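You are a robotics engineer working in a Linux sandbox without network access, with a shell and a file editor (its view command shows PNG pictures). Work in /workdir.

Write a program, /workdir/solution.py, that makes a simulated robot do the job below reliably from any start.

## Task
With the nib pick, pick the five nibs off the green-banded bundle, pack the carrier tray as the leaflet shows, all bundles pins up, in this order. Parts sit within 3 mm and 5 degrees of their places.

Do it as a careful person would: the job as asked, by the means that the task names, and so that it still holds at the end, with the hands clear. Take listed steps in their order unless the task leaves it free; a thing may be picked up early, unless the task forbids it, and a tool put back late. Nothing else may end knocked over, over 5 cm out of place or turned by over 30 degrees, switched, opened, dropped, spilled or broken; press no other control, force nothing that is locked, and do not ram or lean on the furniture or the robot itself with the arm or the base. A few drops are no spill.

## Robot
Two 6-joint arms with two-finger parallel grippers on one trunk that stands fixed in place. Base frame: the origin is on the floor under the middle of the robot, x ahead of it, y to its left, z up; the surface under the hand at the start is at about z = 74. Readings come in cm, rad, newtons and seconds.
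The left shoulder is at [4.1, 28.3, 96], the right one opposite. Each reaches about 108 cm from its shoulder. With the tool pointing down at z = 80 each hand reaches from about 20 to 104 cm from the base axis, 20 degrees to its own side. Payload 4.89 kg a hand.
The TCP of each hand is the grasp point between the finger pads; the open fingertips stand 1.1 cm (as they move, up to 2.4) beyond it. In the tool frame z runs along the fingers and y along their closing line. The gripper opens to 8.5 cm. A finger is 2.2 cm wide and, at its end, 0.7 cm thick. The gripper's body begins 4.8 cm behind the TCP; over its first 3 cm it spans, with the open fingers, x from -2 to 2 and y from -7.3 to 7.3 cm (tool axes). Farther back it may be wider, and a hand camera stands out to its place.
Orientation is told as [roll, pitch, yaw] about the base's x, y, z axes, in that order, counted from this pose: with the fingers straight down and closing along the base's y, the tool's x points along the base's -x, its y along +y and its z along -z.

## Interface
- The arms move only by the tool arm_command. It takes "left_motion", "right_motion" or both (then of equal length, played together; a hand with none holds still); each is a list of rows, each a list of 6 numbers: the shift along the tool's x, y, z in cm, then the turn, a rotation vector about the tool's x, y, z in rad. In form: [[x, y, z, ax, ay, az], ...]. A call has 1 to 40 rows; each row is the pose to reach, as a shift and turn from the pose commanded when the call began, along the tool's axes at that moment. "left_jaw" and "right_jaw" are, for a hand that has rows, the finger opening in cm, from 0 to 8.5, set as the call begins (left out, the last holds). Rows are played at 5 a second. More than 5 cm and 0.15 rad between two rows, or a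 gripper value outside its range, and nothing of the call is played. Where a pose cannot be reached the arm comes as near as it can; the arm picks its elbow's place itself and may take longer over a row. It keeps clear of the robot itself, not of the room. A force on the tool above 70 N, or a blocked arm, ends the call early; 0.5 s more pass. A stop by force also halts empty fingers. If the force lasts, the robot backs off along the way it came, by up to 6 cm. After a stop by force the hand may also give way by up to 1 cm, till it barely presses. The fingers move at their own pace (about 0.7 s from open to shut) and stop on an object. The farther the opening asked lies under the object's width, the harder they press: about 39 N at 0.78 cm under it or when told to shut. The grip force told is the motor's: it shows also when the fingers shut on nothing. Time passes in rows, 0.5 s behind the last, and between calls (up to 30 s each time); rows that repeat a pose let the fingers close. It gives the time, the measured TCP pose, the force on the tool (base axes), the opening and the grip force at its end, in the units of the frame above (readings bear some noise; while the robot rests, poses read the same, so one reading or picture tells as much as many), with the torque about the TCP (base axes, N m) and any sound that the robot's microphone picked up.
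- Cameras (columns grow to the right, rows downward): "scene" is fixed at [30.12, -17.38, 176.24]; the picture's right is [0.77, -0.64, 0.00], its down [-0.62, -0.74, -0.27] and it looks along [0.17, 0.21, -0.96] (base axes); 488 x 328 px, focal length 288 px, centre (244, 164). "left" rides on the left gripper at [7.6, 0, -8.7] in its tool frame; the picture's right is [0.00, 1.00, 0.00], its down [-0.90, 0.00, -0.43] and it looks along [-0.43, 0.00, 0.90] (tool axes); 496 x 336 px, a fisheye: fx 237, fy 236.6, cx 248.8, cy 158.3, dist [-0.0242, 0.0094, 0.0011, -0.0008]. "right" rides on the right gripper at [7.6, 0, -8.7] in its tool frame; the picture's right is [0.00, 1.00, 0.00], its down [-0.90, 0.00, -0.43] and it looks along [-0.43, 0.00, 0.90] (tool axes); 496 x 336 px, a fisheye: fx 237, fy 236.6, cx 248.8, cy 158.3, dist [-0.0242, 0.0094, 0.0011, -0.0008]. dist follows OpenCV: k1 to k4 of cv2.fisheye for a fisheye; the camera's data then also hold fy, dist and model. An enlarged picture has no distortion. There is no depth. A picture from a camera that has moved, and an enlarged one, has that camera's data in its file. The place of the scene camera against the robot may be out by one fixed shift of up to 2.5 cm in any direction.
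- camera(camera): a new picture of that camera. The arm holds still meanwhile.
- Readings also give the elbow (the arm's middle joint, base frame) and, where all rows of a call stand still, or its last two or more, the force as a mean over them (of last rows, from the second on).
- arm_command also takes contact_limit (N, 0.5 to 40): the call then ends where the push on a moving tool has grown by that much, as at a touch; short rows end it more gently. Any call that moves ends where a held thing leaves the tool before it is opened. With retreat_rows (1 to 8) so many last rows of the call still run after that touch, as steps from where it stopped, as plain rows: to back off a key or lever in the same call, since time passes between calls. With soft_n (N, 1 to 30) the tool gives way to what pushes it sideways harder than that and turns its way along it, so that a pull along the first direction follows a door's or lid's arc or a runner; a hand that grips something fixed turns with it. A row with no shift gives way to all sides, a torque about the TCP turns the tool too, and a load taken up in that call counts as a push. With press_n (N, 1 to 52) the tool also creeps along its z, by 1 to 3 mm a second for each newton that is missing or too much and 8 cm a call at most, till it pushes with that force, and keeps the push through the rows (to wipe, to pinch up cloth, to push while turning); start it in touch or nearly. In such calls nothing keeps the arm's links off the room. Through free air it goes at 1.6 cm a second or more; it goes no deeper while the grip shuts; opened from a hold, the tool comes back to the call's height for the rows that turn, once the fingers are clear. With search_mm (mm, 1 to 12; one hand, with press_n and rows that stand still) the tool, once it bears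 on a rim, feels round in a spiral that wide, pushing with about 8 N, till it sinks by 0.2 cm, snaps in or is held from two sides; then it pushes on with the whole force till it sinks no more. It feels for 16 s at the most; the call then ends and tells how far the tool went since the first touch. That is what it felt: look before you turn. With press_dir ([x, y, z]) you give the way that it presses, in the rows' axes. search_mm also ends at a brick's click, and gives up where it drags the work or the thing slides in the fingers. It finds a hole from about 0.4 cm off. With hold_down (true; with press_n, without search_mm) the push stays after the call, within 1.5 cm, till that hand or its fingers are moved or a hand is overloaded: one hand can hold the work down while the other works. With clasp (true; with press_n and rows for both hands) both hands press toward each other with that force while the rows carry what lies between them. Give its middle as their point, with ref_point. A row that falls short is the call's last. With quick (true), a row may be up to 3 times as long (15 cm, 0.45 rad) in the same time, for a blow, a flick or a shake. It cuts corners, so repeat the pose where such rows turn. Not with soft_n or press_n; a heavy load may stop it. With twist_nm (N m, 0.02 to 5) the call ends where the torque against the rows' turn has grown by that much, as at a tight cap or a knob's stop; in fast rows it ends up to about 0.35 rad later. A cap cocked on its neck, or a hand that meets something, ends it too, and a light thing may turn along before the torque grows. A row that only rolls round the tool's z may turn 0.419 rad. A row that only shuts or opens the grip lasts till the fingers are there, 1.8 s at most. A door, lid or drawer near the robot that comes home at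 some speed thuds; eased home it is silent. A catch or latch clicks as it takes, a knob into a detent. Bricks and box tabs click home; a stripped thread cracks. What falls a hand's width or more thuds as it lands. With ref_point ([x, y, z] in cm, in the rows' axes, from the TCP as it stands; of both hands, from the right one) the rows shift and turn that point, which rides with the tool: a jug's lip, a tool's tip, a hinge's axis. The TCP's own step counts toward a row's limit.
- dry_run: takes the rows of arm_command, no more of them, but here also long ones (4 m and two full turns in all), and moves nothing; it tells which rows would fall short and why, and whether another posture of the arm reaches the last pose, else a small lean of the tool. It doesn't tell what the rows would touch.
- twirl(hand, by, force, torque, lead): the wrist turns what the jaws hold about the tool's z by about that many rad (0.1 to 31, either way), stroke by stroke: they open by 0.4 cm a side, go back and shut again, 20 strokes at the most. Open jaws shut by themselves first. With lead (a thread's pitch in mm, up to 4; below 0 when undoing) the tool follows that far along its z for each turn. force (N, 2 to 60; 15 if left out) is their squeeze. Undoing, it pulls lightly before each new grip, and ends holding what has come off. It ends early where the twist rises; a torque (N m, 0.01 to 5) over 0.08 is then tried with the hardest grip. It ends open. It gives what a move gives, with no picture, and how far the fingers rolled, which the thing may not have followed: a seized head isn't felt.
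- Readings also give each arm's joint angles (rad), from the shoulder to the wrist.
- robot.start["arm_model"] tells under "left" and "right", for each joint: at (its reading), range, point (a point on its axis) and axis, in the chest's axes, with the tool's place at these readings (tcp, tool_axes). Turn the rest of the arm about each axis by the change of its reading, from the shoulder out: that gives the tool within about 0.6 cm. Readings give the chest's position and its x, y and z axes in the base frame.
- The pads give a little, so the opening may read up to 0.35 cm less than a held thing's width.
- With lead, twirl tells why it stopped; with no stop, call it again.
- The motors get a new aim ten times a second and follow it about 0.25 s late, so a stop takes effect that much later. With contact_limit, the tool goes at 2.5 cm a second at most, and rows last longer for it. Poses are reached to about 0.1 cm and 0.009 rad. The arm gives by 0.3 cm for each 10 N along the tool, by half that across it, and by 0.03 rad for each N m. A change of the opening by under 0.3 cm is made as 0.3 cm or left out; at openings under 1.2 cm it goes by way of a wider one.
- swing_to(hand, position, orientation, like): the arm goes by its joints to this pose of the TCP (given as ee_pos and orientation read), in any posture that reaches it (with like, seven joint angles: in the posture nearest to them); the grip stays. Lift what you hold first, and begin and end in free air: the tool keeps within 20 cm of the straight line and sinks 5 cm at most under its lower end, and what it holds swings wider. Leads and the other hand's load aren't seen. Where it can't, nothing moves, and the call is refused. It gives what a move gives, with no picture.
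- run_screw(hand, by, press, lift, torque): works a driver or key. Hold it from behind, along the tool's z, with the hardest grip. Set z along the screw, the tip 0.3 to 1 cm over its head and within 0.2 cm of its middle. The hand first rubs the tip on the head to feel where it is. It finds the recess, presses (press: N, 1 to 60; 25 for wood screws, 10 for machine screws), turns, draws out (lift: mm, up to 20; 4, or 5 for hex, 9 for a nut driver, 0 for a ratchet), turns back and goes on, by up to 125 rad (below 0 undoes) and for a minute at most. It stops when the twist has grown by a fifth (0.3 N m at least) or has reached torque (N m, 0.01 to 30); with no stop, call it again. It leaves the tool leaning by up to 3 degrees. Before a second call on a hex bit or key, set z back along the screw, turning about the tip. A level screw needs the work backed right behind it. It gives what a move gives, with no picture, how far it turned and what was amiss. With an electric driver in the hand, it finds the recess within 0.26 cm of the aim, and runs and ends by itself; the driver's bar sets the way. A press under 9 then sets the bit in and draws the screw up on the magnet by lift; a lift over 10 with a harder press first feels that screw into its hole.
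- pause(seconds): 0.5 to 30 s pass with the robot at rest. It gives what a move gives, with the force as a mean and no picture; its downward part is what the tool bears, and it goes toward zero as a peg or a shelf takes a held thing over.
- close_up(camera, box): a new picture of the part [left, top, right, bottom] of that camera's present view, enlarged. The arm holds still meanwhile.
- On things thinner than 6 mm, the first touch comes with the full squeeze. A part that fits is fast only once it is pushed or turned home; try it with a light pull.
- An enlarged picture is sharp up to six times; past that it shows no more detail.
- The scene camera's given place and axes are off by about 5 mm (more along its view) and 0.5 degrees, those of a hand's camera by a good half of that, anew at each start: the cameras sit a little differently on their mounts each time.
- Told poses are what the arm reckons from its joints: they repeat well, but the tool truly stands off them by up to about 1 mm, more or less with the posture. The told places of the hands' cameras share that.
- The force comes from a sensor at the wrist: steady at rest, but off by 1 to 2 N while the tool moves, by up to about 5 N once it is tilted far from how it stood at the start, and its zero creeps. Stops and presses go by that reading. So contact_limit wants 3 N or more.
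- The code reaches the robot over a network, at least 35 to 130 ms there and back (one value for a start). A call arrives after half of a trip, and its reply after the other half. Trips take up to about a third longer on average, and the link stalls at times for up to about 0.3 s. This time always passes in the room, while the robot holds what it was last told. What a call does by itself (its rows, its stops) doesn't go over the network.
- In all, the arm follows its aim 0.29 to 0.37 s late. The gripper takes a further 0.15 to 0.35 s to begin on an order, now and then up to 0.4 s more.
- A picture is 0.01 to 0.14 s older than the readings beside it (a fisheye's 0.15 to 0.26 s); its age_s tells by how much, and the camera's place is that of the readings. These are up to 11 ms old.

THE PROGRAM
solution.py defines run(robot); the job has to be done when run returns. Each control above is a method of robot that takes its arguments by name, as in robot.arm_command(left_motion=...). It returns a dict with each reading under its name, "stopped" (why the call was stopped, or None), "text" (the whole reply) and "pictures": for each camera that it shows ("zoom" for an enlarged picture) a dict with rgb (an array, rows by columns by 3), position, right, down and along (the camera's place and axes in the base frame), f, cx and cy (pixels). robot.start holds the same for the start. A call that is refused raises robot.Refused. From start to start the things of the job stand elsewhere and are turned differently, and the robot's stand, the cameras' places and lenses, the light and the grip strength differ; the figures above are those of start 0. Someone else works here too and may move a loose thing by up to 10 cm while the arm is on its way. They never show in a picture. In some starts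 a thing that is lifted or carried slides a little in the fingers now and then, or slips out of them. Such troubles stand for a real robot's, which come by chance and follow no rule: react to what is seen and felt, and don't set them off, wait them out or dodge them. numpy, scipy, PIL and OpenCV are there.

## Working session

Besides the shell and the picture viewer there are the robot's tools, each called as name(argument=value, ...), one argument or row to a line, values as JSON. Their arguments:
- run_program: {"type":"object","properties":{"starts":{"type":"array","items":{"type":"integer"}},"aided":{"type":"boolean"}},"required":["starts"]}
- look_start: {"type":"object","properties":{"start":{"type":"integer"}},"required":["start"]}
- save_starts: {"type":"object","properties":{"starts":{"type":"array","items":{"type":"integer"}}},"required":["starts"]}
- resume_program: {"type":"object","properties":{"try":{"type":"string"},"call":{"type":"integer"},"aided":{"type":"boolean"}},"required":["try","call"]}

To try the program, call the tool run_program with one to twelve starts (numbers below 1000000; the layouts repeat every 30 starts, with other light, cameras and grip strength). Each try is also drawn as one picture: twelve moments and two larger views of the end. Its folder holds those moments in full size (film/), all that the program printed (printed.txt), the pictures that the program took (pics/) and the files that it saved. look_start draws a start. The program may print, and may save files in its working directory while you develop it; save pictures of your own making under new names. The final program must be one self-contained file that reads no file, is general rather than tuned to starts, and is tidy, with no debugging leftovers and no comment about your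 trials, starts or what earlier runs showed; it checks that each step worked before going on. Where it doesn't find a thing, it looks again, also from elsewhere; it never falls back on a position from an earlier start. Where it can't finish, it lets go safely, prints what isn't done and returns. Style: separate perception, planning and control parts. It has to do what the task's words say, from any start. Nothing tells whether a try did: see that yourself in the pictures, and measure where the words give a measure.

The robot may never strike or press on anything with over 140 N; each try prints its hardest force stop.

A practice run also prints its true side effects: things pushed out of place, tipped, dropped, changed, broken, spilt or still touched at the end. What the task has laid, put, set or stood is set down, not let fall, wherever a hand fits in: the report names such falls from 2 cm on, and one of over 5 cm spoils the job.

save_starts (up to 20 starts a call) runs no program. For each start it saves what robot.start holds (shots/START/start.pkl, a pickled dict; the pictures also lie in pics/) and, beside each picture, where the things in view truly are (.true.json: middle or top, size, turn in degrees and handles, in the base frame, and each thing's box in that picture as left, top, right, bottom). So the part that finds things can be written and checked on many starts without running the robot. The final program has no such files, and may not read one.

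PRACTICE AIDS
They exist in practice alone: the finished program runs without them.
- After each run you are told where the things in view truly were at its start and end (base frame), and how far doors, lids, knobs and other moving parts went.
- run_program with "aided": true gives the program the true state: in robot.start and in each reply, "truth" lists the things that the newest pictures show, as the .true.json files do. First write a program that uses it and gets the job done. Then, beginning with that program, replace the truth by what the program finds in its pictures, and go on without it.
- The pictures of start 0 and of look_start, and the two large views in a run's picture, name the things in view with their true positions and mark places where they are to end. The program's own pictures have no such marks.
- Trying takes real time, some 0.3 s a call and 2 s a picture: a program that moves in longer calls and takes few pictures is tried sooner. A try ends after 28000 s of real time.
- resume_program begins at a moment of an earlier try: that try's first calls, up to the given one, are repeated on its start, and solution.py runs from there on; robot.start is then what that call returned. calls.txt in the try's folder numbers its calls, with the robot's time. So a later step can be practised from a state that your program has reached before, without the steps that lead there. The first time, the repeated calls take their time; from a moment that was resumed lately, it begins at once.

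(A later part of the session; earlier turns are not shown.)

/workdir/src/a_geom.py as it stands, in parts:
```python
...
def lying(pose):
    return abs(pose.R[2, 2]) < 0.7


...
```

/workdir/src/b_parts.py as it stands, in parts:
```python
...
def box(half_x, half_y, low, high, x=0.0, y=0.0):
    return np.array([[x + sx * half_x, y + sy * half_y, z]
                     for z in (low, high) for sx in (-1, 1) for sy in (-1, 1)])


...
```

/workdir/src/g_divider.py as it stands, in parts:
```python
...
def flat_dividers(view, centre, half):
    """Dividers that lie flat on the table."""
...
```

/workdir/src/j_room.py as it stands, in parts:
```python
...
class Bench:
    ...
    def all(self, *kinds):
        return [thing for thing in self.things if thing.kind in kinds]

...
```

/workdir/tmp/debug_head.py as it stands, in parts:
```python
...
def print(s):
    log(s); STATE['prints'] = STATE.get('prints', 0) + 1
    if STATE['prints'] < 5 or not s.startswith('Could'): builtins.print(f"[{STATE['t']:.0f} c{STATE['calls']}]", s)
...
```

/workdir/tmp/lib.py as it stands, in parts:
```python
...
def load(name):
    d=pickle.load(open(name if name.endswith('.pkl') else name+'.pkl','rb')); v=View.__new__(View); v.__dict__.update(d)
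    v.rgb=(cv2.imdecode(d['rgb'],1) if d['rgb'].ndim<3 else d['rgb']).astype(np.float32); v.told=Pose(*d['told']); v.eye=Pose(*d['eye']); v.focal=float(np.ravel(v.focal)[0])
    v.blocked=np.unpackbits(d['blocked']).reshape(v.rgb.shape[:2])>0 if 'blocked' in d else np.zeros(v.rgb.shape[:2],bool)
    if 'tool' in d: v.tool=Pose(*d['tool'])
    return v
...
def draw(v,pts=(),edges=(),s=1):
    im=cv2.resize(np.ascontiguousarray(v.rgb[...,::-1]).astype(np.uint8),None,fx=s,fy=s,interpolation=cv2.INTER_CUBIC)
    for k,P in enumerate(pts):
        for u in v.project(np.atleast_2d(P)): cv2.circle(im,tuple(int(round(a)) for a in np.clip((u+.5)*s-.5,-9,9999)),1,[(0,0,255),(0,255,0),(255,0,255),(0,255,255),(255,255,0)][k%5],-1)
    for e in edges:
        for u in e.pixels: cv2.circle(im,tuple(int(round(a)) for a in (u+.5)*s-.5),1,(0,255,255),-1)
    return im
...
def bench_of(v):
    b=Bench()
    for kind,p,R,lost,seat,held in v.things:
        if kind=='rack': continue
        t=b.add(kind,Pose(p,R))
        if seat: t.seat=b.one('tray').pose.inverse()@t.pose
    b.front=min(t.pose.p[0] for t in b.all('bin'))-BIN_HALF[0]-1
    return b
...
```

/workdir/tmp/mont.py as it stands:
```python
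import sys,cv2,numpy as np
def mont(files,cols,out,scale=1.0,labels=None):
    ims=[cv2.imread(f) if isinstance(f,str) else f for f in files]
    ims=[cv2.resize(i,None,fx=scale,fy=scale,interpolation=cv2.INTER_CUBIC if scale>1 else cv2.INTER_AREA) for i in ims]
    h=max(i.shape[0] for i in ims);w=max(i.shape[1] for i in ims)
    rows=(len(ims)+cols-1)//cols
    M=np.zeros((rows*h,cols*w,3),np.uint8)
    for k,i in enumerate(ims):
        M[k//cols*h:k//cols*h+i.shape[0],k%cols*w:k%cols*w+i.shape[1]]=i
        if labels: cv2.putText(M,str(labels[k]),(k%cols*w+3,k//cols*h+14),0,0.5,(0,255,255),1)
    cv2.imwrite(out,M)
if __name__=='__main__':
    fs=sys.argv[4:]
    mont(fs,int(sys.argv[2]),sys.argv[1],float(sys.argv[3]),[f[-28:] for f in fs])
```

```bash
cd /workdir && cat src/e_blue.py src/f_bundle.py
```

```text
# ------------------------------------------------- perception: tray and bins

class TopMap:
    """Pictures projected onto a level plane."""

    def __init__(self, views, z, centre, half, step):
        self.z, self.step = z, step
        self.corner = np.asarray(centre[:2]) - half
        counts = (2 * np.broadcast_to(half, 2) / step).astype(int)
        self.points = self.point(np.moveaxis(np.indices(counts), 0, -1))
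        self.rgb = np.zeros((*counts, 3), np.float32)
        steepness = np.zeros(counts)
        for view in views:
            pixels = view.project(self.points)
            sight = view.eye.p - self.points
            steep = sight[..., 2] / np.linalg.norm(sight, axis=-1) * view.shows(pixels)
            better = steep > steepness
            self.rgb[better], steepness[better] = view.sample(pixels)[better], steep[better]
        self.seen = steepness > 0

    def point(self, cell):
        flat = self.corner + np.asarray(cell) * self.step
        return np.concatenate([flat, np.full_like(flat[..., :1], self.z)], axis=-1)

    def stencil(self, radius, yaw):
        """Coordinates of a square patch of cells, along and across a direction."""
        count = int(radius / self.step)
        x, y = (np.indices((2 * count + 1,) * 2) - count) * self.step
        return x * np.cos(yaw) + y * np.sin(yaw), y * np.cos(yaw) - x * np.sin(yaw)

    def mean_under(self, values, stencil, least_seen=0.5):
        """For each cell, the mean of the seen values under a stencil centred there; NaN if too little is seen."""
        kernel = (stencil / stencil.sum()).astype(np.float32)
        total, seen = (cv2.filter2D(np.float32(v), -1, kernel, borderType=cv2.BORDER_CONSTANT)
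                       for v in (values * self.seen, self.seen))
        return np.where(seen > least_seen, total / np.maximum(seen, 1e-3), np.nan)

    def best_places(self, scores, yaws, least, spacing, count):
        """The best-scoring places, as level poses with their scores, from one score map per yaw."""
        scores = np.nan_to_num(np.array(scores), nan=-9.0)
        best, places = scores.max(axis=0), []
        while len(places) < count and best.max() > least:
            cell = np.unravel_index(best.argmax(), best.shape)
            yaw = yaws[scores[:, cell[0], cell[1]].argmax()]
            places.append((Pose(self.points[cell], about_z(yaw)), float(best[cell])))
            best[np.linalg.norm(self.points - self.points[cell], axis=-1) < spacing] = -9.0
        return places


class Strip:
    """A top map turned so that its columns run along a direction, for quick means along lines."""

    def __init__(self, top, yaw):
        self.size, self.step = top.seen.shape[::-1], top.step
        self.spin = cv2.getRotationMatrix2D(tuple((np.array(self.size) - 1) / 2), -np.degrees(yaw), 1.0)

    def take(self, values):
        return cv2.warpAffine(np.float32(values), self.spin, self.size, borderMode=cv2.BORDER_REPLICATE)

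    def give(self, values):
        return cv2.warpAffine(values, self.spin, self.size, flags=cv2.INTER_LINEAR | cv2.WARP_INVERSE_MAP, borderValue=-9)

    def cells(self, length):
        return int(round(length / self.step))

    def aside(self, values, offset):
        return np.roll(values, -self.cells(offset), axis=1)

    def mean(self, values, start, end, width=0.0):
        box_size = (self.cells(width) | 1, self.cells(end - start) | 1)
        return np.roll(cv2.blur(values, box_size), -self.cells((start + end) / 2), axis=0)


def blue_frames(top, half, period, count):
    """Places where a blue rectangular rim of the given half sizes has no blue round it."""
    blue = blueness(top.rgb) > 0.25
    yaws, scores = np.arange(0, period, np.radians(6)), []
    for yaw in yaws:
        along, across = top.stencil(np.hypot(*half) + 4, yaw)
        beyond = np.maximum(np.abs(along) - half[0], np.abs(across) - half[1])
        scores.append(top.mean_under(blue, (beyond > -1.5) & (beyond < -0.2))
                      - top.mean_under(blue, (beyond > 0.5) & (beyond < 2.2), 0.4))
    return top.best_places(scores, yaws, 0.4, 6.0, count)


def bins_and_tray(views, centre, half):
    """Rough poses of the bins, and of the tray or None."""
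    bins = [pose for pose, score in blue_frames(TopMap(views, TABLE + BIN_RIM, centre, half, 0.4), BIN_HALF, np.pi, 2) if score > 0.7]
    trays = [pose for pose, score in blue_frames(TopMap(views, TABLE + TRAY_LEDGE, centre, half, 0.4), (8.1, 8.1), np.pi / 2, 8)
             if score > 0.55 and all(apart(pose.p, other.p) > 15 for other in bins)]
    for pose in bins + trays:
        pose.p[2] = TABLE
    return bins, trays[0] if trays else None


def pale_shares(views, centre, half, front):
    """A top map, and in what share of the views each place behind `front` is clearly paler than the table."""
    pale, seen = 0, 0
    for view in views:
        top = TopMap([view], TABLE + 0.5, centre, half, 0.3)
        grey, neutral = greyness(top.rgb), top.seen & (blueness(top.rgb) < 0.2) & (top.points[..., 0] > front)
        pale, seen = pale + (neutral & (grey > 1.38 * np.percentile(grey[neutral], 35))), seen + top.seen
    return TopMap(views, TABLE + 0.5, centre, half, 0.3), pale / np.maximum(seen, 1)


def backdrop_foot(top, pale):
    """Where wide pale things, such as the leaflet, begin behind the work: arrays of y and of x."""
    patch = np.ones((int(7 / top.step) | 1, int(27 / top.step) | 1), np.uint8)
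    wide = pale & (cv2.dilate(np.uint8(top.mean_under(pale, patch) > 0.72), patch) > 0)
    foot = np.where(wide, top.points[..., 0], 500.0).min(axis=0)
    return top.points[0, :, 1], ndimage.minimum_filter1d(ndimage.median_filter(foot, 21), 11)


def pale_spots(top, pale):
    """Pale patches, each as a level pose with its half length and width."""
    labels, count = ndimage.label(ndimage.binary_dilation(pale, iterations=2))
    spots = []
    for label in range(1, count + 1):
        cells = np.argwhere(pale & (labels == label)).astype(np.float32)
        if len(cells) * top.step ** 2 > 2.5:
            middle, size, angle = cv2.minAreaRect(cells)
            spots.append((Pose(top.point(middle) - UP * 0.5, about_z(np.radians(angle))), np.array(size) * top.step / 2))
    return spots


def blue_edges(view, pose, parts, reach, hidden=None):
    return Edges(view, pose, *outline(view, pose, parts), blue_excess(view.rgb), reach, 14, hidden)


def fit_blue(view, pose, parts, freedoms, doubt, hidden=None):
    """Fits the outline of a blue thing that is known within `doubt` cm."""
    widest = doubt * view.scale(pose.p)
    reaches = [r for r in (40, 24, 14, 8) if r < 1.5 * widest] + [5, 3]
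    return fit_pose(pose, lambda p, reach: [blue_edges(view, p, parts, reach, hidden)], freedoms, reaches)


def calibrate(views, tray, correction):
    """How a hand camera truly sits, and the tray's pose, from several views of the tray."""
    loose = free(x=1, y=1, z=1, yaw=0.1)
    spread = np.array([0.4, 0.4, 0.5, 0.008, 0.008, 0.008])
    for reach in (6, 3):
        edges = []
        for view in views:
            view.eye = view.told.nudged(correction)
            own, _ = fit_blue(view, tray, TRAY_PARTS, free(1, 1, 1, 0.02, 0.02, 0.1), 1.2 if reach > 3 else 0.3)
            edges.append(blue_edges(view, own, TRAY_PARTS, 3))
        def misses(x):
            pose = tray.nudged(x[6:] @ loose)
            return np.concatenate([e.misses(pose, e.view.told.nudged(x[:6] * spread)) for e in edges] + [x[:6]])
        result = least_squares(misses, np.r_[correction / spread, np.zeros(4)], loss="soft_l1", f_scale=0.5)
        correction, tray = result.x[:6] * spread, tray.nudged(result.x[6:] @ loose)
    errors = [np.median(np.abs(e.misses(tray, e.view.told.nudged(correction)))) / e.view.scale(tray.p)
              if len(e.points) > 30 else np.inf for e in edges]
    return correction, tray, np.array(errors)


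# ------------------------------------------------------- perception: bundles

# A bundle's frame has its origin on the cap end and z toward the pins.

def band_pixels(rgb, green):
    red, verdant, blue = np.moveaxis(rgb, -1, 0)
    if green:
        return verdant - np.maximum(red, blue) > 12 + 0.1 * verdant
    return (red - blue > 15 + 0.33 * red) & (verdant > 0.55 * red) & (verdant < red)


def wedge_stencil(top, yaw):
    along, across = top.stencil(2.0, yaw)
    radius, angle = np.hypot(along, across), np.abs(wrap(np.arctan2(across, along), FIFTH))
    seam = radius * np.sin(FIFTH / 2 - angle)
    return np.float32(np.clip(np.minimum(seam - 0.1, 1.92 - radius) / 0.12, 0, 1)), np.float32(radius < 2.0)


def standing_bundles(view, centre, half, floor):
    """Bundles that show their five pale wedges from above. `floor(point)` is the height that they stand at."""
    top = TopMap([view], floor(centre) + CORE, centre, half + 2.0, 0.1)
    image = np.float32(paleness(top.rgb))
    yaws, scores = np.arange(0, FIFTH - 0.01, np.radians(6)), []
    for yaw in yaws:
        wedges, disc = wedge_stencil(top, yaw)
        mean = lambda values, stencil: top.mean_under(values, stencil, 0.6)
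        bright, level = mean(image, wedges), mean(image, disc)
        inner = disc * (np.hypot(*top.stencil(2.0, 0.0)) < 1.5)
        seams = (bright - mean(image, inner * (1 - wedges))) / (bright + 20)
        spread = np.sqrt(np.maximum(mean(image ** 2, wedges) - bright ** 2, 0)) / (bright + 20)
        scores.append(np.minimum(seams, (bright - level) / (bright + 20) * 3) - spread)
    found = []
    for pose, _ in top.best_places(scores, yaws, 0.05 if half > 3 else -0.08, 3.0, 9):
        pose.p = view.at_height(view.project(pose.p), floor(pose.p) + CORE) - UP * CORE
        pose, share = fit_wedges(view, pose, free(x=0.3, y=0.3, yaw=0.1), 0.25)
        if share > 0.45:
            found.append(pose)
    return found


def wedge_edges(view, pose, reach):
    points, normals = map(np.vstack, zip(*(outline(view, pose, [wedge], 3.0) for wedge in WEDGES)))
    return Edges(view, pose, points, normals, paleness(view.rgb), reach, 5, share=1.0)


def fit_wedges(view, pose, freedoms, doubt=0.3):
    scale = view.scale(pose([0, 0, CORE]))
    reaches = [max(2.0, scale * r) for r in (doubt, 0.15, 0.1, 0.1)]
    return fit_pose(pose, lambda p, reach: [wedge_edges(view, p, reach)], freedoms, reaches, max(0.6, scale / 30))


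def lying_pose(view, pixels, floor):
    """The pose of a lying bundle from the pixels of its band, with either end as the pin end."""
    level = view.at_height(pixels, floor + 2.0)
    rays, points = view.rays(pixels), level
    for _ in range(4):
        flat = points[:, :2] - points[:, :2].mean(axis=0)
        across = np.r_[np.linalg.eigh(flat.T @ flat)[1][:, 1], 0]
        along = np.cross(across, UP)
        slant = rays - np.outer(rays @ along, along)
        low, high = np.percentile(level @ across, [1, 99])
        aside = (level @ across - (low + high) / 2) / np.linalg.norm(slant, axis=1)
        miss, ahead = aside * slant[:, 2], aside * (slant @ across)
        depth = (np.sqrt(np.maximum(2.1 ** 2 - miss ** 2, 0)) + ahead) / np.linalg.norm(slant, axis=1)
        points = level - rays * depth[:, None]
    middle = across * (low + high) / 2 + along * np.median(points @ along) + UP * (floor + 2.0)
    return Pose(middle - along * BAND, np.column_stack([UP, np.cross(along, UP), along])), high - low


def flipped(pose):
    return pose @ Pose([0, 0, 2 * BAND], HALF_TURN)


def skin(view, pose, low, high, radius=2.0, spread=0.6):
    """Colours on the side of a bundle that faces the camera, between two distances from the cap end."""
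    facing = bearing(pose.local(view.eye.p))
    points = np.array([heading(facing + a) * radius + UP * z
                       for z in np.linspace(low, high, 5) for a in np.linspace(-spread, spread, 15)])
    pixels = view.project(pose(points))
    return view.sample(pixels)[view.shows(pixels)]


def cap_likeness(view, pose):
    """How much the end at the origin looks like the opaque, bluish cap."""
    tip, cap, core = skin(view, pose, 0.08, 0.25), skin(view, pose, 0.42, 0.7), skin(view, pose, 1.1, 2.3)
    if min(len(tip), len(cap), len(core)) < 20:
        return None
    level = np.median(paleness(core)) + 1
    tint = (np.median(blue_excess(cap)) - np.median(blue_excess(core))) / level
    return min(tint, 0.1) + 0.1 * min(np.median(paleness(tip)) / level, 1.0)


def body_edges(view, pose, reach):
    points, normals = outline(view, pose, [cylinder(2.0, 0, RIM)], 3.0)
    useful = points[:, 2] < CORE - 0.4
    return Edges(view, pose, points[useful], normals[useful], paleness(view.rgb), reach, 8, share=0.6)


def fit_body(view, pose):
    scale = view.scale(pose.p)
    return fit_pose(pose, lambda p, reach: [body_edges(view, p, reach)], free(y=0.4, z=0.4, roll=0.15),
                    [max(2.0, scale * r) for r in (0.6, 0.35, 0.25)], max(0.8, scale / 9))


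def lying_bundles(view, floor, green):
    """Bundles whose band runs over them as they lie."""
    band = band_pixels(view.rgb, green) & ~view.blocked
    labels, count = ndimage.label(ndimage.binary_dilation(band, iterations=2))
    found = []
    for label in range(1, count + 1):
        pixels = np.argwhere(band & (labels == label))[:, ::-1]
        if len(pixels) < 15:
            continue
        pose, width = lying_pose(view, pixels, floor(view.at_height(pixels.mean(axis=0), TABLE + 3.5)))
        ends = [cap_likeness(view, p) for p in (pose, flipped(pose))]
        if not 3.2 < width < 5.0 or None in ends:
            continue
        pose, share = fit_body(view, pose if ends[0] > ends[1] else flipped(pose))
        sides = [np.median(paleness(skin(view, pose, *zone)) if len(skin(view, pose, *zone)) else 0) for zone in ((1, 2.4), (3.5, 5))]
        if share > 0.5 and min(sides) > 0.75 * max(sides):
            found.append(pose)
    return found


def girth(view, pose, z, spread):
    """Points round the five-lobed side of a bundle where it faces the camera, with their normals in the picture."""
    angles = bearing(pose.local(view.eye.p)) + np.arange(-spread, spread, 0.04)
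    outward = np.array([heading(a) for a in angles])
    points = outward * (2.06 - 0.04 * np.cos(5 * angles))[:, None] + UP * z
    along = np.gradient(view.project(pose(points)), axis=0)
    normals = along[:, ::-1] * [1, -1] / np.linalg.norm(along, axis=1, keepdims=True)
    return points, normals * np.sign(np.sum(normals * picture_normals(view, pose, points, outward)))


def fit_hanging(view, pose, freedoms):
    """Fits a bundle that hangs in the fingers by its band and by the edge of its caps."""
    scale = view.scale(pose.p)
    band = lambda p, reach: Edges(view, p, *girth(view, p, BAND + 0.16, 1.45), vividness(view.rgb), reach, 4, share=1.0, ridge=0.07 * scale)
    caps = lambda p, reach: Edges(view, p, *girth(view, p, 0.16, 1.25), paleness(view.rgb), reach, 8, share=0.7)
    pose, _ = fit_pose(pose, lambda p, reach: [band(p, reach)], freedoms * 0.05, [scale * r for r in (1.3, 0.5)], 2.0)
    return fit_pose(pose, lambda p, reach: [band(p, reach), caps(p, reach)], freedoms, [scale * r for r in (0.6, 0.3, 0.15, 0.12)], 2.0)


def band_count(view, pose, green):
    """At how many of some points round a bundle's waist a band of that colour shows."""
    return int(band_pixels(skin(view, pose, BAND - 0.3, BAND + 0.3, spread=1.0), green).sum())


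def bundles(view, centre, half, floor, green):
    standing = [pose for pose in standing_bundles(view, centre, half, floor)
                if band_count(view, pose, not green) <= max(3, band_count(view, pose, green))]
    return standing + [pose for pose in lying_bundles(view, floor, green)
                       if all(apart(pose([0, 0, BAND]), other.p) > 3.0 for other in standing)]


# ---------------------------------------------- perception: cap end and nibs
# The cap's frame has z pointing out of the bundle and x through one nib.

def rim_edges(view, cap, reach):
    """The pale rims of the five caps, which run in pairs beside the seams."""
    pair = np.array([[r, side * RIM_OFFSET, 0] for side in (-1, 1) for r in np.arange(0.45, 1.8, 0.05)])
    angles = (np.arange(5) + 0.5) * FIFTH
    points = np.vstack([pair @ about_z(a).T for a in angles])
    aside = np.repeat([heading(a + np.pi / 2) for a in angles], len(pair), axis=0)
    scale = view.scale(cap.p)
    return Edges(view, cap, points, picture_normals(view, cap, points, aside), view.rgb.mean(axis=-1),
                 reach * scale, 1.0, share=1.0, ridge=0.04 * scale)


def rim_star(view, guess, doubt):
    """Where the five pairs of rims meet, in the plane of a guess."""
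    top = TopMap([view.seen_in(guess)], 0.0, (0, 0), doubt + 2.1, RIM_OFFSET / 3)
    level = np.log(top.rgb.mean(axis=-1) + 10)
    lines = []
    for yaw in np.radians(np.arange(0, 360, 3.0)):
        strip = Strip(top, yaw)
        turned = cv2.blur(strip.take(level), (3, 5))
        ridge = np.clip(turned - (strip.aside(turned, -RIM_OFFSET) + strip.aside(turned, RIM_OFFSET)) / 2, -0.15, 0.15)
        pair = np.minimum(strip.aside(ridge, -RIM_OFFSET), strip.aside(ridge, RIM_OFFSET))
        lines.append(strip.give(strip.mean(pair, 0.4, 1.8)))
    stars = np.reshape(lines, (5, 24) + level.shape).mean(axis=0)
    places = top.best_places(stars, np.radians(np.arange(0, 72, 3.0)) + FIFTH / 2, 0.012, 0.15, 2)
    log("star", [round(score, 3) for _, score in places])
    return guess @ places[0][0] if places else None


def find_cap(views, guess, doubt):
    """The pose of a cap end that faces the camera, from views taken side by side; None if it is not there."""
    stars = [rim_star(view, guess, doubt) for view in views]
    if any(star is None for star in stars):
        return None
    cap = Pose(triangulate(views, [view.project(star.p) for view, star in zip(views, stars)]), stars[0].R)
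    cap, share = fit_pose(cap, lambda p, reach: [rim_edges(view, p, reach) for view in views],
                          free(0.2, 0.2, 0.3, 0.01, 0.01, 0.1), [0.09, 0.07, 0.06], 1.5)
    log("cap share", round(share, 2))
    fifths = round(bearing(guess.R.T @ cap.R[:, 0]) / FIFTH)
    return cap @ Pose(R=about_z(-fifths * FIFTH)) if share > 0.55 else None


def nib_relief(view, nib):
    """How strongly the picture is shaded where a nib would be, in grey levels."""
    scale = view.scale(nib)
    grey = cv2.GaussianBlur(view.rgb.mean(axis=-1), (0, 0), 0.03 * scale)
    offsets = np.vstack([ring(r, 0)[:, :2] for r in (0.04, 0.08, 0.12, 0.16)])
    values = view.sample(view.project(nib) + offsets * scale, grey)
    plane = np.column_stack([offsets, np.ones(len(offsets))])
    return float(np.std(values - plane @ np.linalg.lstsq(plane, values, rcond=None)[0]))
```

```bash
cd /workdir && cat src/g_divider.py src/h_pick.py tmp/debug_head.py tmp/lib.py tmp/brief.sh tmp/show.sh tmp/sub.py
```

```text
# ------------------------------------------------------ perception: dividers

# A divider's frame is in its middle, with x along it and z toward the mouths of its slots.

def crest_scores(top, level, yaw):
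    """Per cell, how much it looks like the middle of a divider's upper edge: thin, even, pale, and of that length."""
    strip = Strip(top, yaw)
    level = strip.take(level)
    one, other = (level - strip.aside(level, side * 0.4) for side in (-1, 1))
    proud = np.clip(np.maximum(one, other), 0, 0.3)
    thin = np.minimum(np.minimum(np.abs(one), np.abs(other)), 0.1) * (proud > 0.04)
    sections = [strip.mean(level, x - 0.5, x + 0.5) for x in (-6.6, -5.2, -3.8, -1.2, 0, 1.2, 3.8, 5.2, 6.6)]
    ends = [sections[0] - strip.mean(level, -8.5, -7.9), sections[-1] - strip.mean(level, 7.9, 8.5),
            strip.mean(proud, -7.1, -6.1), strip.mean(proud, 6.1, 7.1)]
    uneven = np.mean(np.abs(np.diff(sections, axis=0)), axis=0)
    return strip.give(strip.mean(thin, -7.2, 7.2) + np.minimum(np.min(ends, axis=0), 0.25) / 2 - uneven)


def crest_of(divider):
    """The frame in the middle of a standing divider's upper edge, z up."""
    return divider @ Pose(R=np.eye(3) if upright(divider) else HALF_TURN) @ Pose(UP * DIVIDER_HEIGHT / 2)


def crest_sides(view, crest, reach):
    along = np.arange(-7.1, 7.2, 0.2)
    points = np.array([[x, side * DIVIDER_THICK / 2, 0] for side in (-1, 1) for x in along if abs(abs(x) - SLOT) > 0.5])
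    normals = picture_normals(view, crest, points, np.sign(points) * [0, 1, 0])
    return Edges(view, crest, points, normals, greyness(view.rgb), reach, 3, share=1.0, either=True)


def crest_ends(view, crest, reach):
    """The edges at both ends: the top of the chamfer, or its foot where that shows."""
    eye, points = crest.local(view.eye.p), []
    for side in (-1, 1):
        foot = abs(eye[1]) < 1.0 and DIVIDER_HALF - side * eye[0] < 0.35 * eye[2]
        points += [[side * (DIVIDER_HALF - 0.2 * (not foot)), y, -0.4 * foot] for y in np.linspace(-0.04, 0.04, 8)]
    points = np.array(points)
    normals = picture_normals(view, crest, points, np.sign(points) * [1, 0, 0])
    return Edges(view, crest, points, normals, greyness(view.rgb), reach, 6, share=0.45)


def fit_crest(view, crest, freedoms):
    """Fits a divider's upper edge, given by a frame in the middle of that edge."""
    scale = view.scale(crest.p)
    measure = lambda p, reach: [crest_sides(view, p, max(2.0, 0.13 * scale)), crest_ends(view, p, reach)]
    return fit_pose(crest, measure, freedoms, [max(2.0, r * scale) for r in (0.8, 0.5, 0.3, 0.2)], max(1.0, scale / 20))


def notch_depth(view, crest):
    """How clearly the upper edge is broken where the slots would open."""
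    depths = []
    for slot in (-SLOT, SLOT):
        along = np.arange(-0.9, 0.91, 0.06)
        pixels = view.project(crest(np.outer(slot + along, [1, 0, 0])))
        if view.shows(pixels).all():
            level = np.log(view.sample(pixels, greyness(view.rgb)) + 10)
            outer = np.abs(along) > 0.58
            depths.append(np.abs(level - np.polyval(np.polyfit(along[outer], level[outer], 1), along))[~outer].max())
    return depths


def standing_dividers(view, centre, half, yaws=np.radians(np.arange(0, 180, 1.5))):
    """Dividers that stand on edge, on the table or in the rack."""
    top = TopMap([view], TABLE + RACK_FLOOR / 2 + DIVIDER_HEIGHT, centre, half + 9.0, 0.1)
    level = np.log(greyness(top.rgb) + 10)
    dividers = []
    for crest, _ in top.best_places([crest_scores(top, level, yaw) for yaw in yaws], yaws, 0.125, 0.6, 14):
        close = view.eye.p[2] < crest.p[2] + 22
        crest, share = fit_crest(view, crest, free(x=0.3, y=0.3, z=0.3 * close, yaw=0.03))
        depths = notch_depth(view, crest)
        twin = any(np.all(np.abs(other.local(crest.p)[:2]) < (12, 1.6)) for other in dividers)
        colours = view.sample(view.project(crest(np.outer(np.arange(-7, 7.1, 0.5), [1, 0, 0]))))
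        if share > 0.65 and depths and not twin and np.median(blueness(colours)) < 0.15 and abs(crest.p[2] - top.z) < 0.9:
            way_up = np.eye(3) if np.mean(depths) > 0.12 else HALF_TURN
            dividers.append(crest @ Pose(-UP * DIVIDER_HEIGHT / 2, way_up))
    return dividers


def flat_dividers(view, centre, half):
    """Dividers that lie flat on the table."""
    top = TopMap([view], TABLE + DIVIDER_THICK, centre, half + 9.0, 0.1)
    level = np.log(greyness(top.rgb) + 10)
    yaws, scores = np.radians(np.arange(0, 360, 2.0)), []
    for yaw in yaws:
        strip = Strip(top, yaw)
        turned = strip.take(level)
        patch = lambda x, length, y, width: strip.aside(strip.mean(turned, x - length / 2, x + length / 2, width), y)
        face = np.min([patch(x, 3.0, y, 1.2) for x in (-5.2, 0, 5.2) for y in (-1, 1)], axis=0)
        dark = [patch(x, 0.2, 1.0, 1.2) for x in (-SLOT, SLOT)] + [patch(x, 0.4, 0, 3.0) for x in (-8.0, 8.0)]
        bridges = np.minimum(*(patch(x, 0.2, -0.9, 1.2) for x in (-SLOT, SLOT)))
        sides = sum(patch(0, 12, y * 1.7, 0.2) - patch(0, 12, y * 2.1, 0.2) for y in (-1, 1))
        scores.append(strip.give(np.minimum(np.minimum(face, bridges) - np.max(dark, axis=0), sides / 2)))
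    dividers = []
    for pose, _ in top.best_places(scores, yaws, 0.15, 3.0, 4):
        face = [box(DIVIDER_HALF, DIVIDER_HEIGHT / 2, 0, 0)]
        measure = lambda p, reach: [Edges(view, p, *outline(view, p, face), greyness(view.rgb), reach, 8, share=1.0)]
        pose, share = fit_pose(pose, measure, free(x=0.3, y=0.3, yaw=0.03), [5, 3], 1.5)
        if share > 0.6:
            dividers.append(pose @ Pose(-UP * DIVIDER_THICK / 2, turn([-np.pi / 2, 0, 0])))
    return dividers


# ------------------------------------------------- perception: pick and hood

def pick_edges(view, pose, reach):
    tape = outline(view, pose, [PICK_TAPE], 2.0)
    points, normals = outline(view, pose, [PICK_CONE], 2.0)
    bare = points[:, 0] > 4.6
    return [Edges(view, pose, *tape, warmth(view.rgb), reach, 5, share=1.0),
            Edges(view, pose, points[bare], normals[bare], greyness(view.rgb), reach, 4, share=1.0)]


def fit_pick(view, pose, freedoms, doubt=0.6):
    scale = view.scale(pose.p)
    return fit_pose(pose, lambda p, reach: pick_edges(view, p, reach), freedoms,
                    [max(2.0, r * scale) for r in (doubt, 0.3, 0.2, 0.1)], max(1.0, scale / 20))


def picks(view, centre, half):
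    """The nib pick, as a frame in its middle with x toward the needle: a warm shaft between a black and a white end."""
    top = TopMap([view], TABLE + 1.4, centre, half + 8.0, 0.1)
    warm, level = warmth(top.rgb), np.log(greyness(top.rgb) + 10)
    yaws, scores = np.radians(np.arange(0, 360, 3.0)), []
    for yaw in yaws:
        strip = Strip(top, yaw)
        tint, grey = strip.take(np.clip(warm, -15, 45)), strip.take(level)
        shaft = [strip.mean(tint, x - 1.3, x + 1.3, 0.5) for x in (-3.1, -0.3, 2.5)]
        proud = np.min([part - np.maximum(strip.aside(part, -1.1), strip.aside(part, 1.1)) for part in shaft], axis=0)
        ends = strip.mean(grey, 4.4, 5.1, 0.3) - strip.mean(grey, -6.15, -5.6, 0.3)
        scores.append(strip.give(np.minimum(proud / 20, ends) + 0.2 * ends))
    found = []
    for pose, _ in top.best_places(scores, yaws, 0.6, 6.0, 2):
        close = view.eye.p[2] < pose.p[2] + 30
        height = fit_pick(view, pose, free(x=0.4, y=0.4, z=1.0, yaw=0.05))[0].p[2] - TABLE if close else PICK_REST
        pose.p = view.at_height(view.project(pose.p), TABLE + (PICK_REST if height > 1.1 else PICK_RADIUS))
        pose, share = fit_pick(view, pose, free(x=0.4, y=0.4, yaw=0.05))
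        if share > 0.55:
            found.append(pose)
    return found


def hood_edges(view, pose, reach, hidden=None):
    """The edges of the clear hood's roof: it is a little brighter than what shows beside it."""
    along = np.arange(-7.6, 7.7, 0.25)
    points = np.vstack([np.column_stack([along * 0 + HOOD_HALF, along, along * 0 + HOOD_ROOF]) @ about_z(k * np.pi / 2).T
                        for k in range(4)])
    outward = np.repeat([heading(k * np.pi / 2) for k in range(4)], len(along), axis=0)
    return Edges(view, pose, points, picture_normals(view, pose, points, outward), view.rgb.mean(axis=-1), reach, 2.5, hidden, share=1.0)


def knobs(view, centre, half, base=TABLE):
    """Places of small round blue patches with no blue near them."""
    top = TopMap([view], base + KNOB_TOP - 0.6, centre, half + 4.5, 0.2)
    blue, radius = blueness(top.rgb) > 0.25, np.hypot(*top.stencil(4.5, 0.0))
    score = top.mean_under(blue, radius < 1.0) - 2 * top.mean_under(blue, (radius > 2.4) & (radius < 4.4))
    return [pose.shifted(UP * (base - top.z)) for pose, _ in top.best_places([score], [0.0], 0.7, 5.0, 3)]


def hoods(view, centre, half):
    """The dust hood, as a frame under its middle: a blue knob in the middle of a faint square."""
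    found = []
    for pose in knobs(view, centre, half):
        pose, share = fit_blue(view, pose, KNOB_PARTS, free(x=0.5, y=0.5), 0.7)
        if share > 0.35:
            pose, share = fit_hood(view, pose @ Pose(R=about_z(hood_yaw(view, pose))), free(x=0.3, y=0.3, yaw=0.03))
            if share > 0.5:
                found.append(pose)
    return found


def hood_yaw(view, pose):
    grey, yaws, scores = view.rgb.mean(axis=-1), np.radians(np.arange(0, 90, 1.0)), []
    inner, outer = (np.array([[HOOD_HALF + step, y, HOOD_ROOF] for y in np.arange(-7.5, 7.6, 0.5)]) for step in (-0.3, 0.3))
    for yaw in np.r_[yaws, yaws + np.pi / 2, yaws + np.pi, yaws - np.pi / 2]:
        a, b = (view.project((pose @ Pose(R=about_z(yaw)))(line)) for line in (inner, outer))
        scores.append(np.mean(np.clip(view.sample(a, grey) - view.sample(b, grey), -5, 8) * view.shows(a) * view.shows(b)))
    return yaws[np.reshape(scores, (4, -1)).sum(axis=0).argmax()]


def fit_hood(view, pose, freedoms, hidden=None):
    scale = view.scale(pose.p)
    return fit_pose(pose, lambda p, reach: [hood_edges(view, p, reach, hidden)], freedoms,
                    [max(2.0, r * scale) for r in (0.45, 0.3, 0.15)], max(1.0, scale / 14))


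def trays(view, centre, half):
    top = TopMap([view], TABLE + TRAY_LEDGE, centre, half + 14.0, 0.3)
    found = []
    for pose, score in blue_frames(top, (8.1, 8.1), np.pi / 2, 4):
        pose, share = fit_blue(view, pose.shifted(-UP * TRAY_LEDGE), TRAY_PARTS, free(x=1, y=1, yaw=0.1), 1.2)
        if score > 0.55 and share > 0.55:
            found.append(pose)
    return found


# debugging aids
import pickle, traceback, time
np.set_printoptions(precision=3, suppress=True, linewidth=170)
STATE = dict(t=0, calls=0, views=0, truth=[])
NAMES = {"bundle": "picked tube bundle", "green bundle": "green-banded bundle", "divider": "slotted divider", "pick": "nib pick", "hood": "dust hood", "tray": "carrier tray"}
import builtins
def log(*a):
    with open('log.txt', 'a') as f: builtins.print(f"[{STATE['t']:.0f} c{STATE['calls']} v{STATE['views']}]", *a, file=f)
def print(s):
    log(s); STATE['prints'] = STATE.get('prints', 0) + 1
    if STATE['prints'] < 5 or not s.startswith('Could'): builtins.print(f"[{STATE['t']:.0f} c{STATE['calls']}]", s)
def log_trace():
    tb = traceback.extract_tb(__import__("sys").exc_info()[2]); log("  at", " > ".join(f"{f.name}:{f.lineno}" for f in tb))
def log_reply(hand, reply, stopped, miss):
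    STATE['t'] = reply['t']; STATE['calls'] += 1
    extra = [l for l in reply['text'].split('\n') if l and not l.startswith(('left_', 'right_', 'chest', 't:'))]
    if stopped or (extra and any(k in ' '.join(extra).lower() for k in ('sound', 'thud', 'click'))):
        log("   reply", hand.name, stopped and stopped.replace("the force on the tool changed by as much as was asked; the commanded pose now lies on the row's line, as far along as the tool got", "CONTACT"), miss[:3], hand.force, hand.gap, ' | '.join(extra)[:260] if stopped == 'fell short' or not stopped else [e for e in extra if 'ound' in e])
def log_view(hand, v):
    STATE['calls'] += 1; STATE['views'] += 1
    d = dict(v.__dict__); d['rgb'] = cv2.imencode('.png', v.rgb.astype(np.uint8))[1]
    for k in ('told', 'eye', 'tool'): d[k] = (d[k].p, d[k].R)
    d['blocked'] = np.packbits(v.blocked); d['gap'] = hand.gap
    d['truth'] = STATE['truth'] = hand.robot.last.get('truth') or []
    d['things'] = [(t.kind, t.pose.p, t.pose.R, t.lost, t.seat is not None, t is hand.load) for t in hand.bench.things]
    d['held'] = (hand.held.p, hand.held.R) if hand.load else None
    pickle.dump(d, open(f"v{STATE['views']:03d}.pkl", 'wb'))
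def log_change(thing, pose):
    tw = thing.pose.twist_to(pose); mid = pose([0, 0, 3.39]) if thing.kind in BUNDLES else pose.p
    T = [t for t in STATE['truth'] if t['name'] == NAMES[thing.kind]]; s = ''
    if T:
        t = min(T, key=lambda t: np.linalg.norm(np.array(t['centre']) - mid))
        s = f"vs truth {(mid - t['centre']).round(2)} yaw {np.degrees(pose.yaw):.1f}/{t['yaw']} tilt {np.degrees(np.arccos(min(1, abs(pose.R[2, 2])))):.1f}/{t.get('tilt')}"
    log("  seen", thing.kind, mid.round(2), "change", (pose.p - thing.pose.p).round(2), np.degrees(tw[3:]).round(1), s)
import io, zlib, base64
class Packer(pickle.Pickler):
    def persistent_id(self, o):
        if isinstance(o, Spy) or isinstance(o, View): return ('none', '')
        if isinstance(o, type) and o.__module__ == Pose.__module__: return ('class', o.__name__)
        if isinstance(o, type) and issubclass(o, Exception): return ('none', '')
        if isinstance(o, np.ndarray) and o.ndim == 3 and o.size > 1e5: return ('array', o.shape)
class Unpacker(pickle.Unpickler):
    def persistent_load(self, pid): return {'none': lambda a: None, 'class': lambda a: globals()[a], 'array': lambda a: np.zeros(a, np.uint8)}[pid[0]](pid[1])
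def snapshot():
    job = STATE.get('job')
    if job:
        f = io.BytesIO(); Packer(f).dump(job)
        with open('states.pkl', 'ab') as g: pickle.dump((STATE['calls'], zlib.compress(f.getvalue())), g)
class Spy:
    def __init__(self, robot): self._r, self.last = robot, {}
    def __getattr__(self, n):
        a = getattr(self._r, n)
        if n in ('close_up', 'camera', 'arm_command'):
            def f(**k):
                snapshot(); r = a(**k)
                if n != 'arm_command': self.last = r
                return r
            return f
        return a
SAVED = None
def experiment(job):
    steps = job.steps()[1:]; job.steps = lambda: steps; STATE['job'] = None; job.run()
def run(robot):
    t0 = time.time(); robot = Spy(robot)
    if SAVED:
        job = Unpacker(io.BytesIO(zlib.decompress(base64.b64decode(SAVED)))).load()
        job.troubles = (Trouble, robot.Refused, ValueError); job.scout.panoramas = []
        for h in job.hands.values(): h.robot, h.jaw = robot, None
        experiment(job)
    else:
        job = STATE['job'] = Job(robot); job.run()
    print(f"real {round(time.time() - t0)} cpu {round(time.process_time())}")
import glob,pickle,sys
sys.path.insert(0,'/workdir/tmp')
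for _f in sorted(glob.glob('/workdir/src/[a-y]_*.py')): exec(compile(open(_f).read(),_f,'exec'))
np.set_printoptions(precision=3,suppress=True,linewidth=170)
def start(s): return pickle.load(open(f'/workdir/shots/{s}/start.pkl','rb'))
def models(s=0):
    d=start(s); return {h:ArmModel(d['arm_model'][h],np.array(d['chest position'])) for h in HANDS}
import builtins
DEBUG=True
def log(*a): print(*a)
def load(name):
    d=pickle.load(open(name if name.endswith('.pkl') else name+'.pkl','rb')); v=View.__new__(View); v.__dict__.update(d)
    v.rgb=(cv2.imdecode(d['rgb'],1) if d['rgb'].ndim<3 else d['rgb']).astype(np.float32); v.told=Pose(*d['told']); v.eye=Pose(*d['eye']); v.focal=float(np.ravel(v.focal)[0])
    v.blocked=np.unpackbits(d['blocked']).reshape(v.rgb.shape[:2])>0 if 'blocked' in d else np.zeros(v.rgb.shape[:2],bool)
    if 'tool' in d: v.tool=Pose(*d['tool'])
    return v
def rectify(v,o,ex,ey,rx,ry,s,grid=1.0,gain=1.0):
    """plane picture with grid; x right, y down"""
    xs=np.arange(rx[0],rx[1],1/s); ys=np.arange(ry[0],ry[1],1/s)
    X,Y=np.meshgrid(xs,ys); P=np.asarray(o,float)+X[...,None]*np.asarray(ex,float)+Y[...,None]*np.asarray(ey,float)
    uv=v.project(P); im=v.sample(uv); im[~v.shows(uv,border=0)]//=3
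    im=np.ascontiguousarray((255*np.clip(im/255,0,1)**(1/gain))[...,::-1]).astype(np.uint8)
    if grid:
        ov=im.copy()
        for g in np.arange(np.ceil(rx[0]/grid)*grid,rx[1],grid):
            c=int(round((g-rx[0])*s)); ov[:,c:c+1]=(0,255,0); cv2.putText(im,f'{g:g}',(c+1,10),0,.35,(0,255,255),1)
        for g in np.arange(np.ceil(ry[0]/grid)*grid,ry[1],grid):
            c=int(round((g-ry[0])*s)); ov[c:c+1]=(0,255,0); cv2.putText(im,f'{g:g}',(1,c-1),0,.35,(0,255,255),1)
        m=(ov!=im).any(2)&(ov==(0,255,0)).all(2); im[m]=(im[m]*.65+ov[m]*.35).astype(np.uint8)
    return im
from mont import mont
CAL0={'left':np.array([.1386,-.1768,-.2161,.0057,-.0104,-.0022]),'right':np.array([.0398,-.0779,-.5435,-.0007,-.0057,-.0026])}
def oldv(n,h): return View(pickle.load(open(n+'.pkl','rb')),CAL0[h])
def draw(v,pts=(),edges=(),s=1):
    im=cv2.resize(np.ascontiguousarray(v.rgb[...,::-1]).astype(np.uint8),None,fx=s,fy=s,interpolation=cv2.INTER_CUBIC)
    for k,P in enumerate(pts):
        for u in v.project(np.atleast_2d(P)): cv2.circle(im,tuple(int(round(a)) for a in np.clip((u+.5)*s-.5,-9,9999)),1,[(0,0,255),(0,255,0),(255,0,255),(0,255,255),(255,255,0)][k%5],-1)
    for e in edges:
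        for u in e.pixels: cv2.circle(im,tuple(int(round(a)) for a in (u+.5)*s-.5),1,(0,255,255),-1)
    return im
S12=[2,4,5,6,15,19,20,29]
def truth(d):
    T={}
    for t in pickle.load(open(d+'truth.pkl','rb')): T.setdefault(t['name'],[]).append(t)
    return T
def bgr(rgb): return np.ascontiguousarray(np.clip(rgb,0,255)[...,::-1]).astype(np.uint8)
def loadc(s,n):
    v=load(f'runs/012_start{s}/'+n); v.eye=v.told.nudged(pickle.load(open('tmp/cal12.pkl','rb'))[s,n.split('_')[0]]); return v
def bench_of(v):
    b=Bench()
    for kind,p,R,lost,seat,held in v.things:
        if kind=='rack': continue
        t=b.add(kind,Pose(p,R))
        if seat: t.seat=b.one('tray').pose.inverse()@t.pose
    b.front=min(t.pose.p[0] for t in b.all('bin'))-BIN_HALF[0]-1
    return b
import io,zlib
class _Un(pickle.Unpickler):
    def persistent_load(self, pid): return {'none': lambda a: None, 'class': lambda a: globals()[a], 'array': lambda a: np.zeros(a, np.uint8)}[pid[0]](pid[1])
def job_at(run,call):
    f=open(f'/workdir/runs/{run}/states.pkl','rb')
    while True:
        n,b=pickle.load(f)
        if n==call: return _Un(io.BytesIO(zlib.decompress(b))).load()
def log_change(*a): pass
#!/bin/sh
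# brief.sh RUN : the main events of a run
for d in /workdir/runs/$1*; do echo "== $d"; grep -E "STEP|Could|  at |lowered|misfit|set down|tray goal|pressed|done|fell short|ound|slipped" $d/log.txt | sed -E 's/ +/ /g; s/^\[([0-9]+) c([0-9]+) v([0-9]+)\] (lowered|misfit|set down|pressed)/\4/; s/set down ([a-z ]+)\[[^]]*\]/down \1/; s/lowered /L /; s/misfit [a-z ]+/m/; s/(bundle|divider) //; s/joints allow.*//' | cut -c1-170 | awk '{ if ($0 ~ /^\[/) printf "\n%s ", $0; else printf "%s; ", $0 }'; echo; done
#!/bin/sh
# show.sh RUN FROM TO (call numbers)
awk -v a=$2 -v b=$3 '{c=substr($2,2)+0; if (c>=a && c<=b) print}' /workdir/runs/$1/log.txt | grep -vE "star \[|cap share" | sed -E 's/ +/ /g; s/stopped in row ([0-9]+) \([a-z ]*\)/r\1/; s/change/ch/; s/vs truth/vt/; s/^\[[0-9]+ /[/; s/\[ /[/g; s/ \]/]/g' | cut -c1-${4:-190}
def sub(f,a,b,n=1):
    f='/workdir/src/'+f if '/' not in f else f
    s=open(f).read(); assert s.count(a)>=1,(f,a); open(f,'w').write(s.replace(a,b) if n==0 else s.replace(a,b,n))
def between(f,a,b,new):
    f='/workdir/src/'+f if '/' not in f else f
    s=open(f).read(); i=s.index(a); j=s.index(b,i+1) if b else len(s); open(f,'w').write(s[:i]+new+s[j:])
```

```bash
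cd /workdir && grep -h "slipped" runs/0*/log.txt | cut -c1-140 | head -40; nproc; cat > tmp/f1.py <<'E'
from lib import *
v=load('runs/019_start15/v047'); b=bench_of(v)
d=[t for t in b.all('divider') if lying(t.pose)][0]
print(d.pose.p, d.pose.R)
print([p.p for p in flat_dividers(v,d.pose.p,2.0)])
cv2.imwrite('tmp/o.png',draw(v,[d.pose(box(7.6,.15,-1.9,1.9))]))
E
python3 tmp/f1.py
```

```text
[370 c190 v49] Could not yet fit the dividers: the divider slipped out of the left hand.
[589 c291 v67] Could not yet fit the dividers: the divider slipped out of the left hand.
[612 c299 v69] Could not yet fit the dividers: the divider slipped out of the left hand.
[858 c406 v93] Could not yet pack the eight other bundles: the bundle slipped out of the left hand.
2
[73.468 14.617 74.15 ] [[ 0.025 -0.    -1.   ]
 [ 1.     0.     0.025]
 [ 0.    -1.     0.   ]]
[]
```

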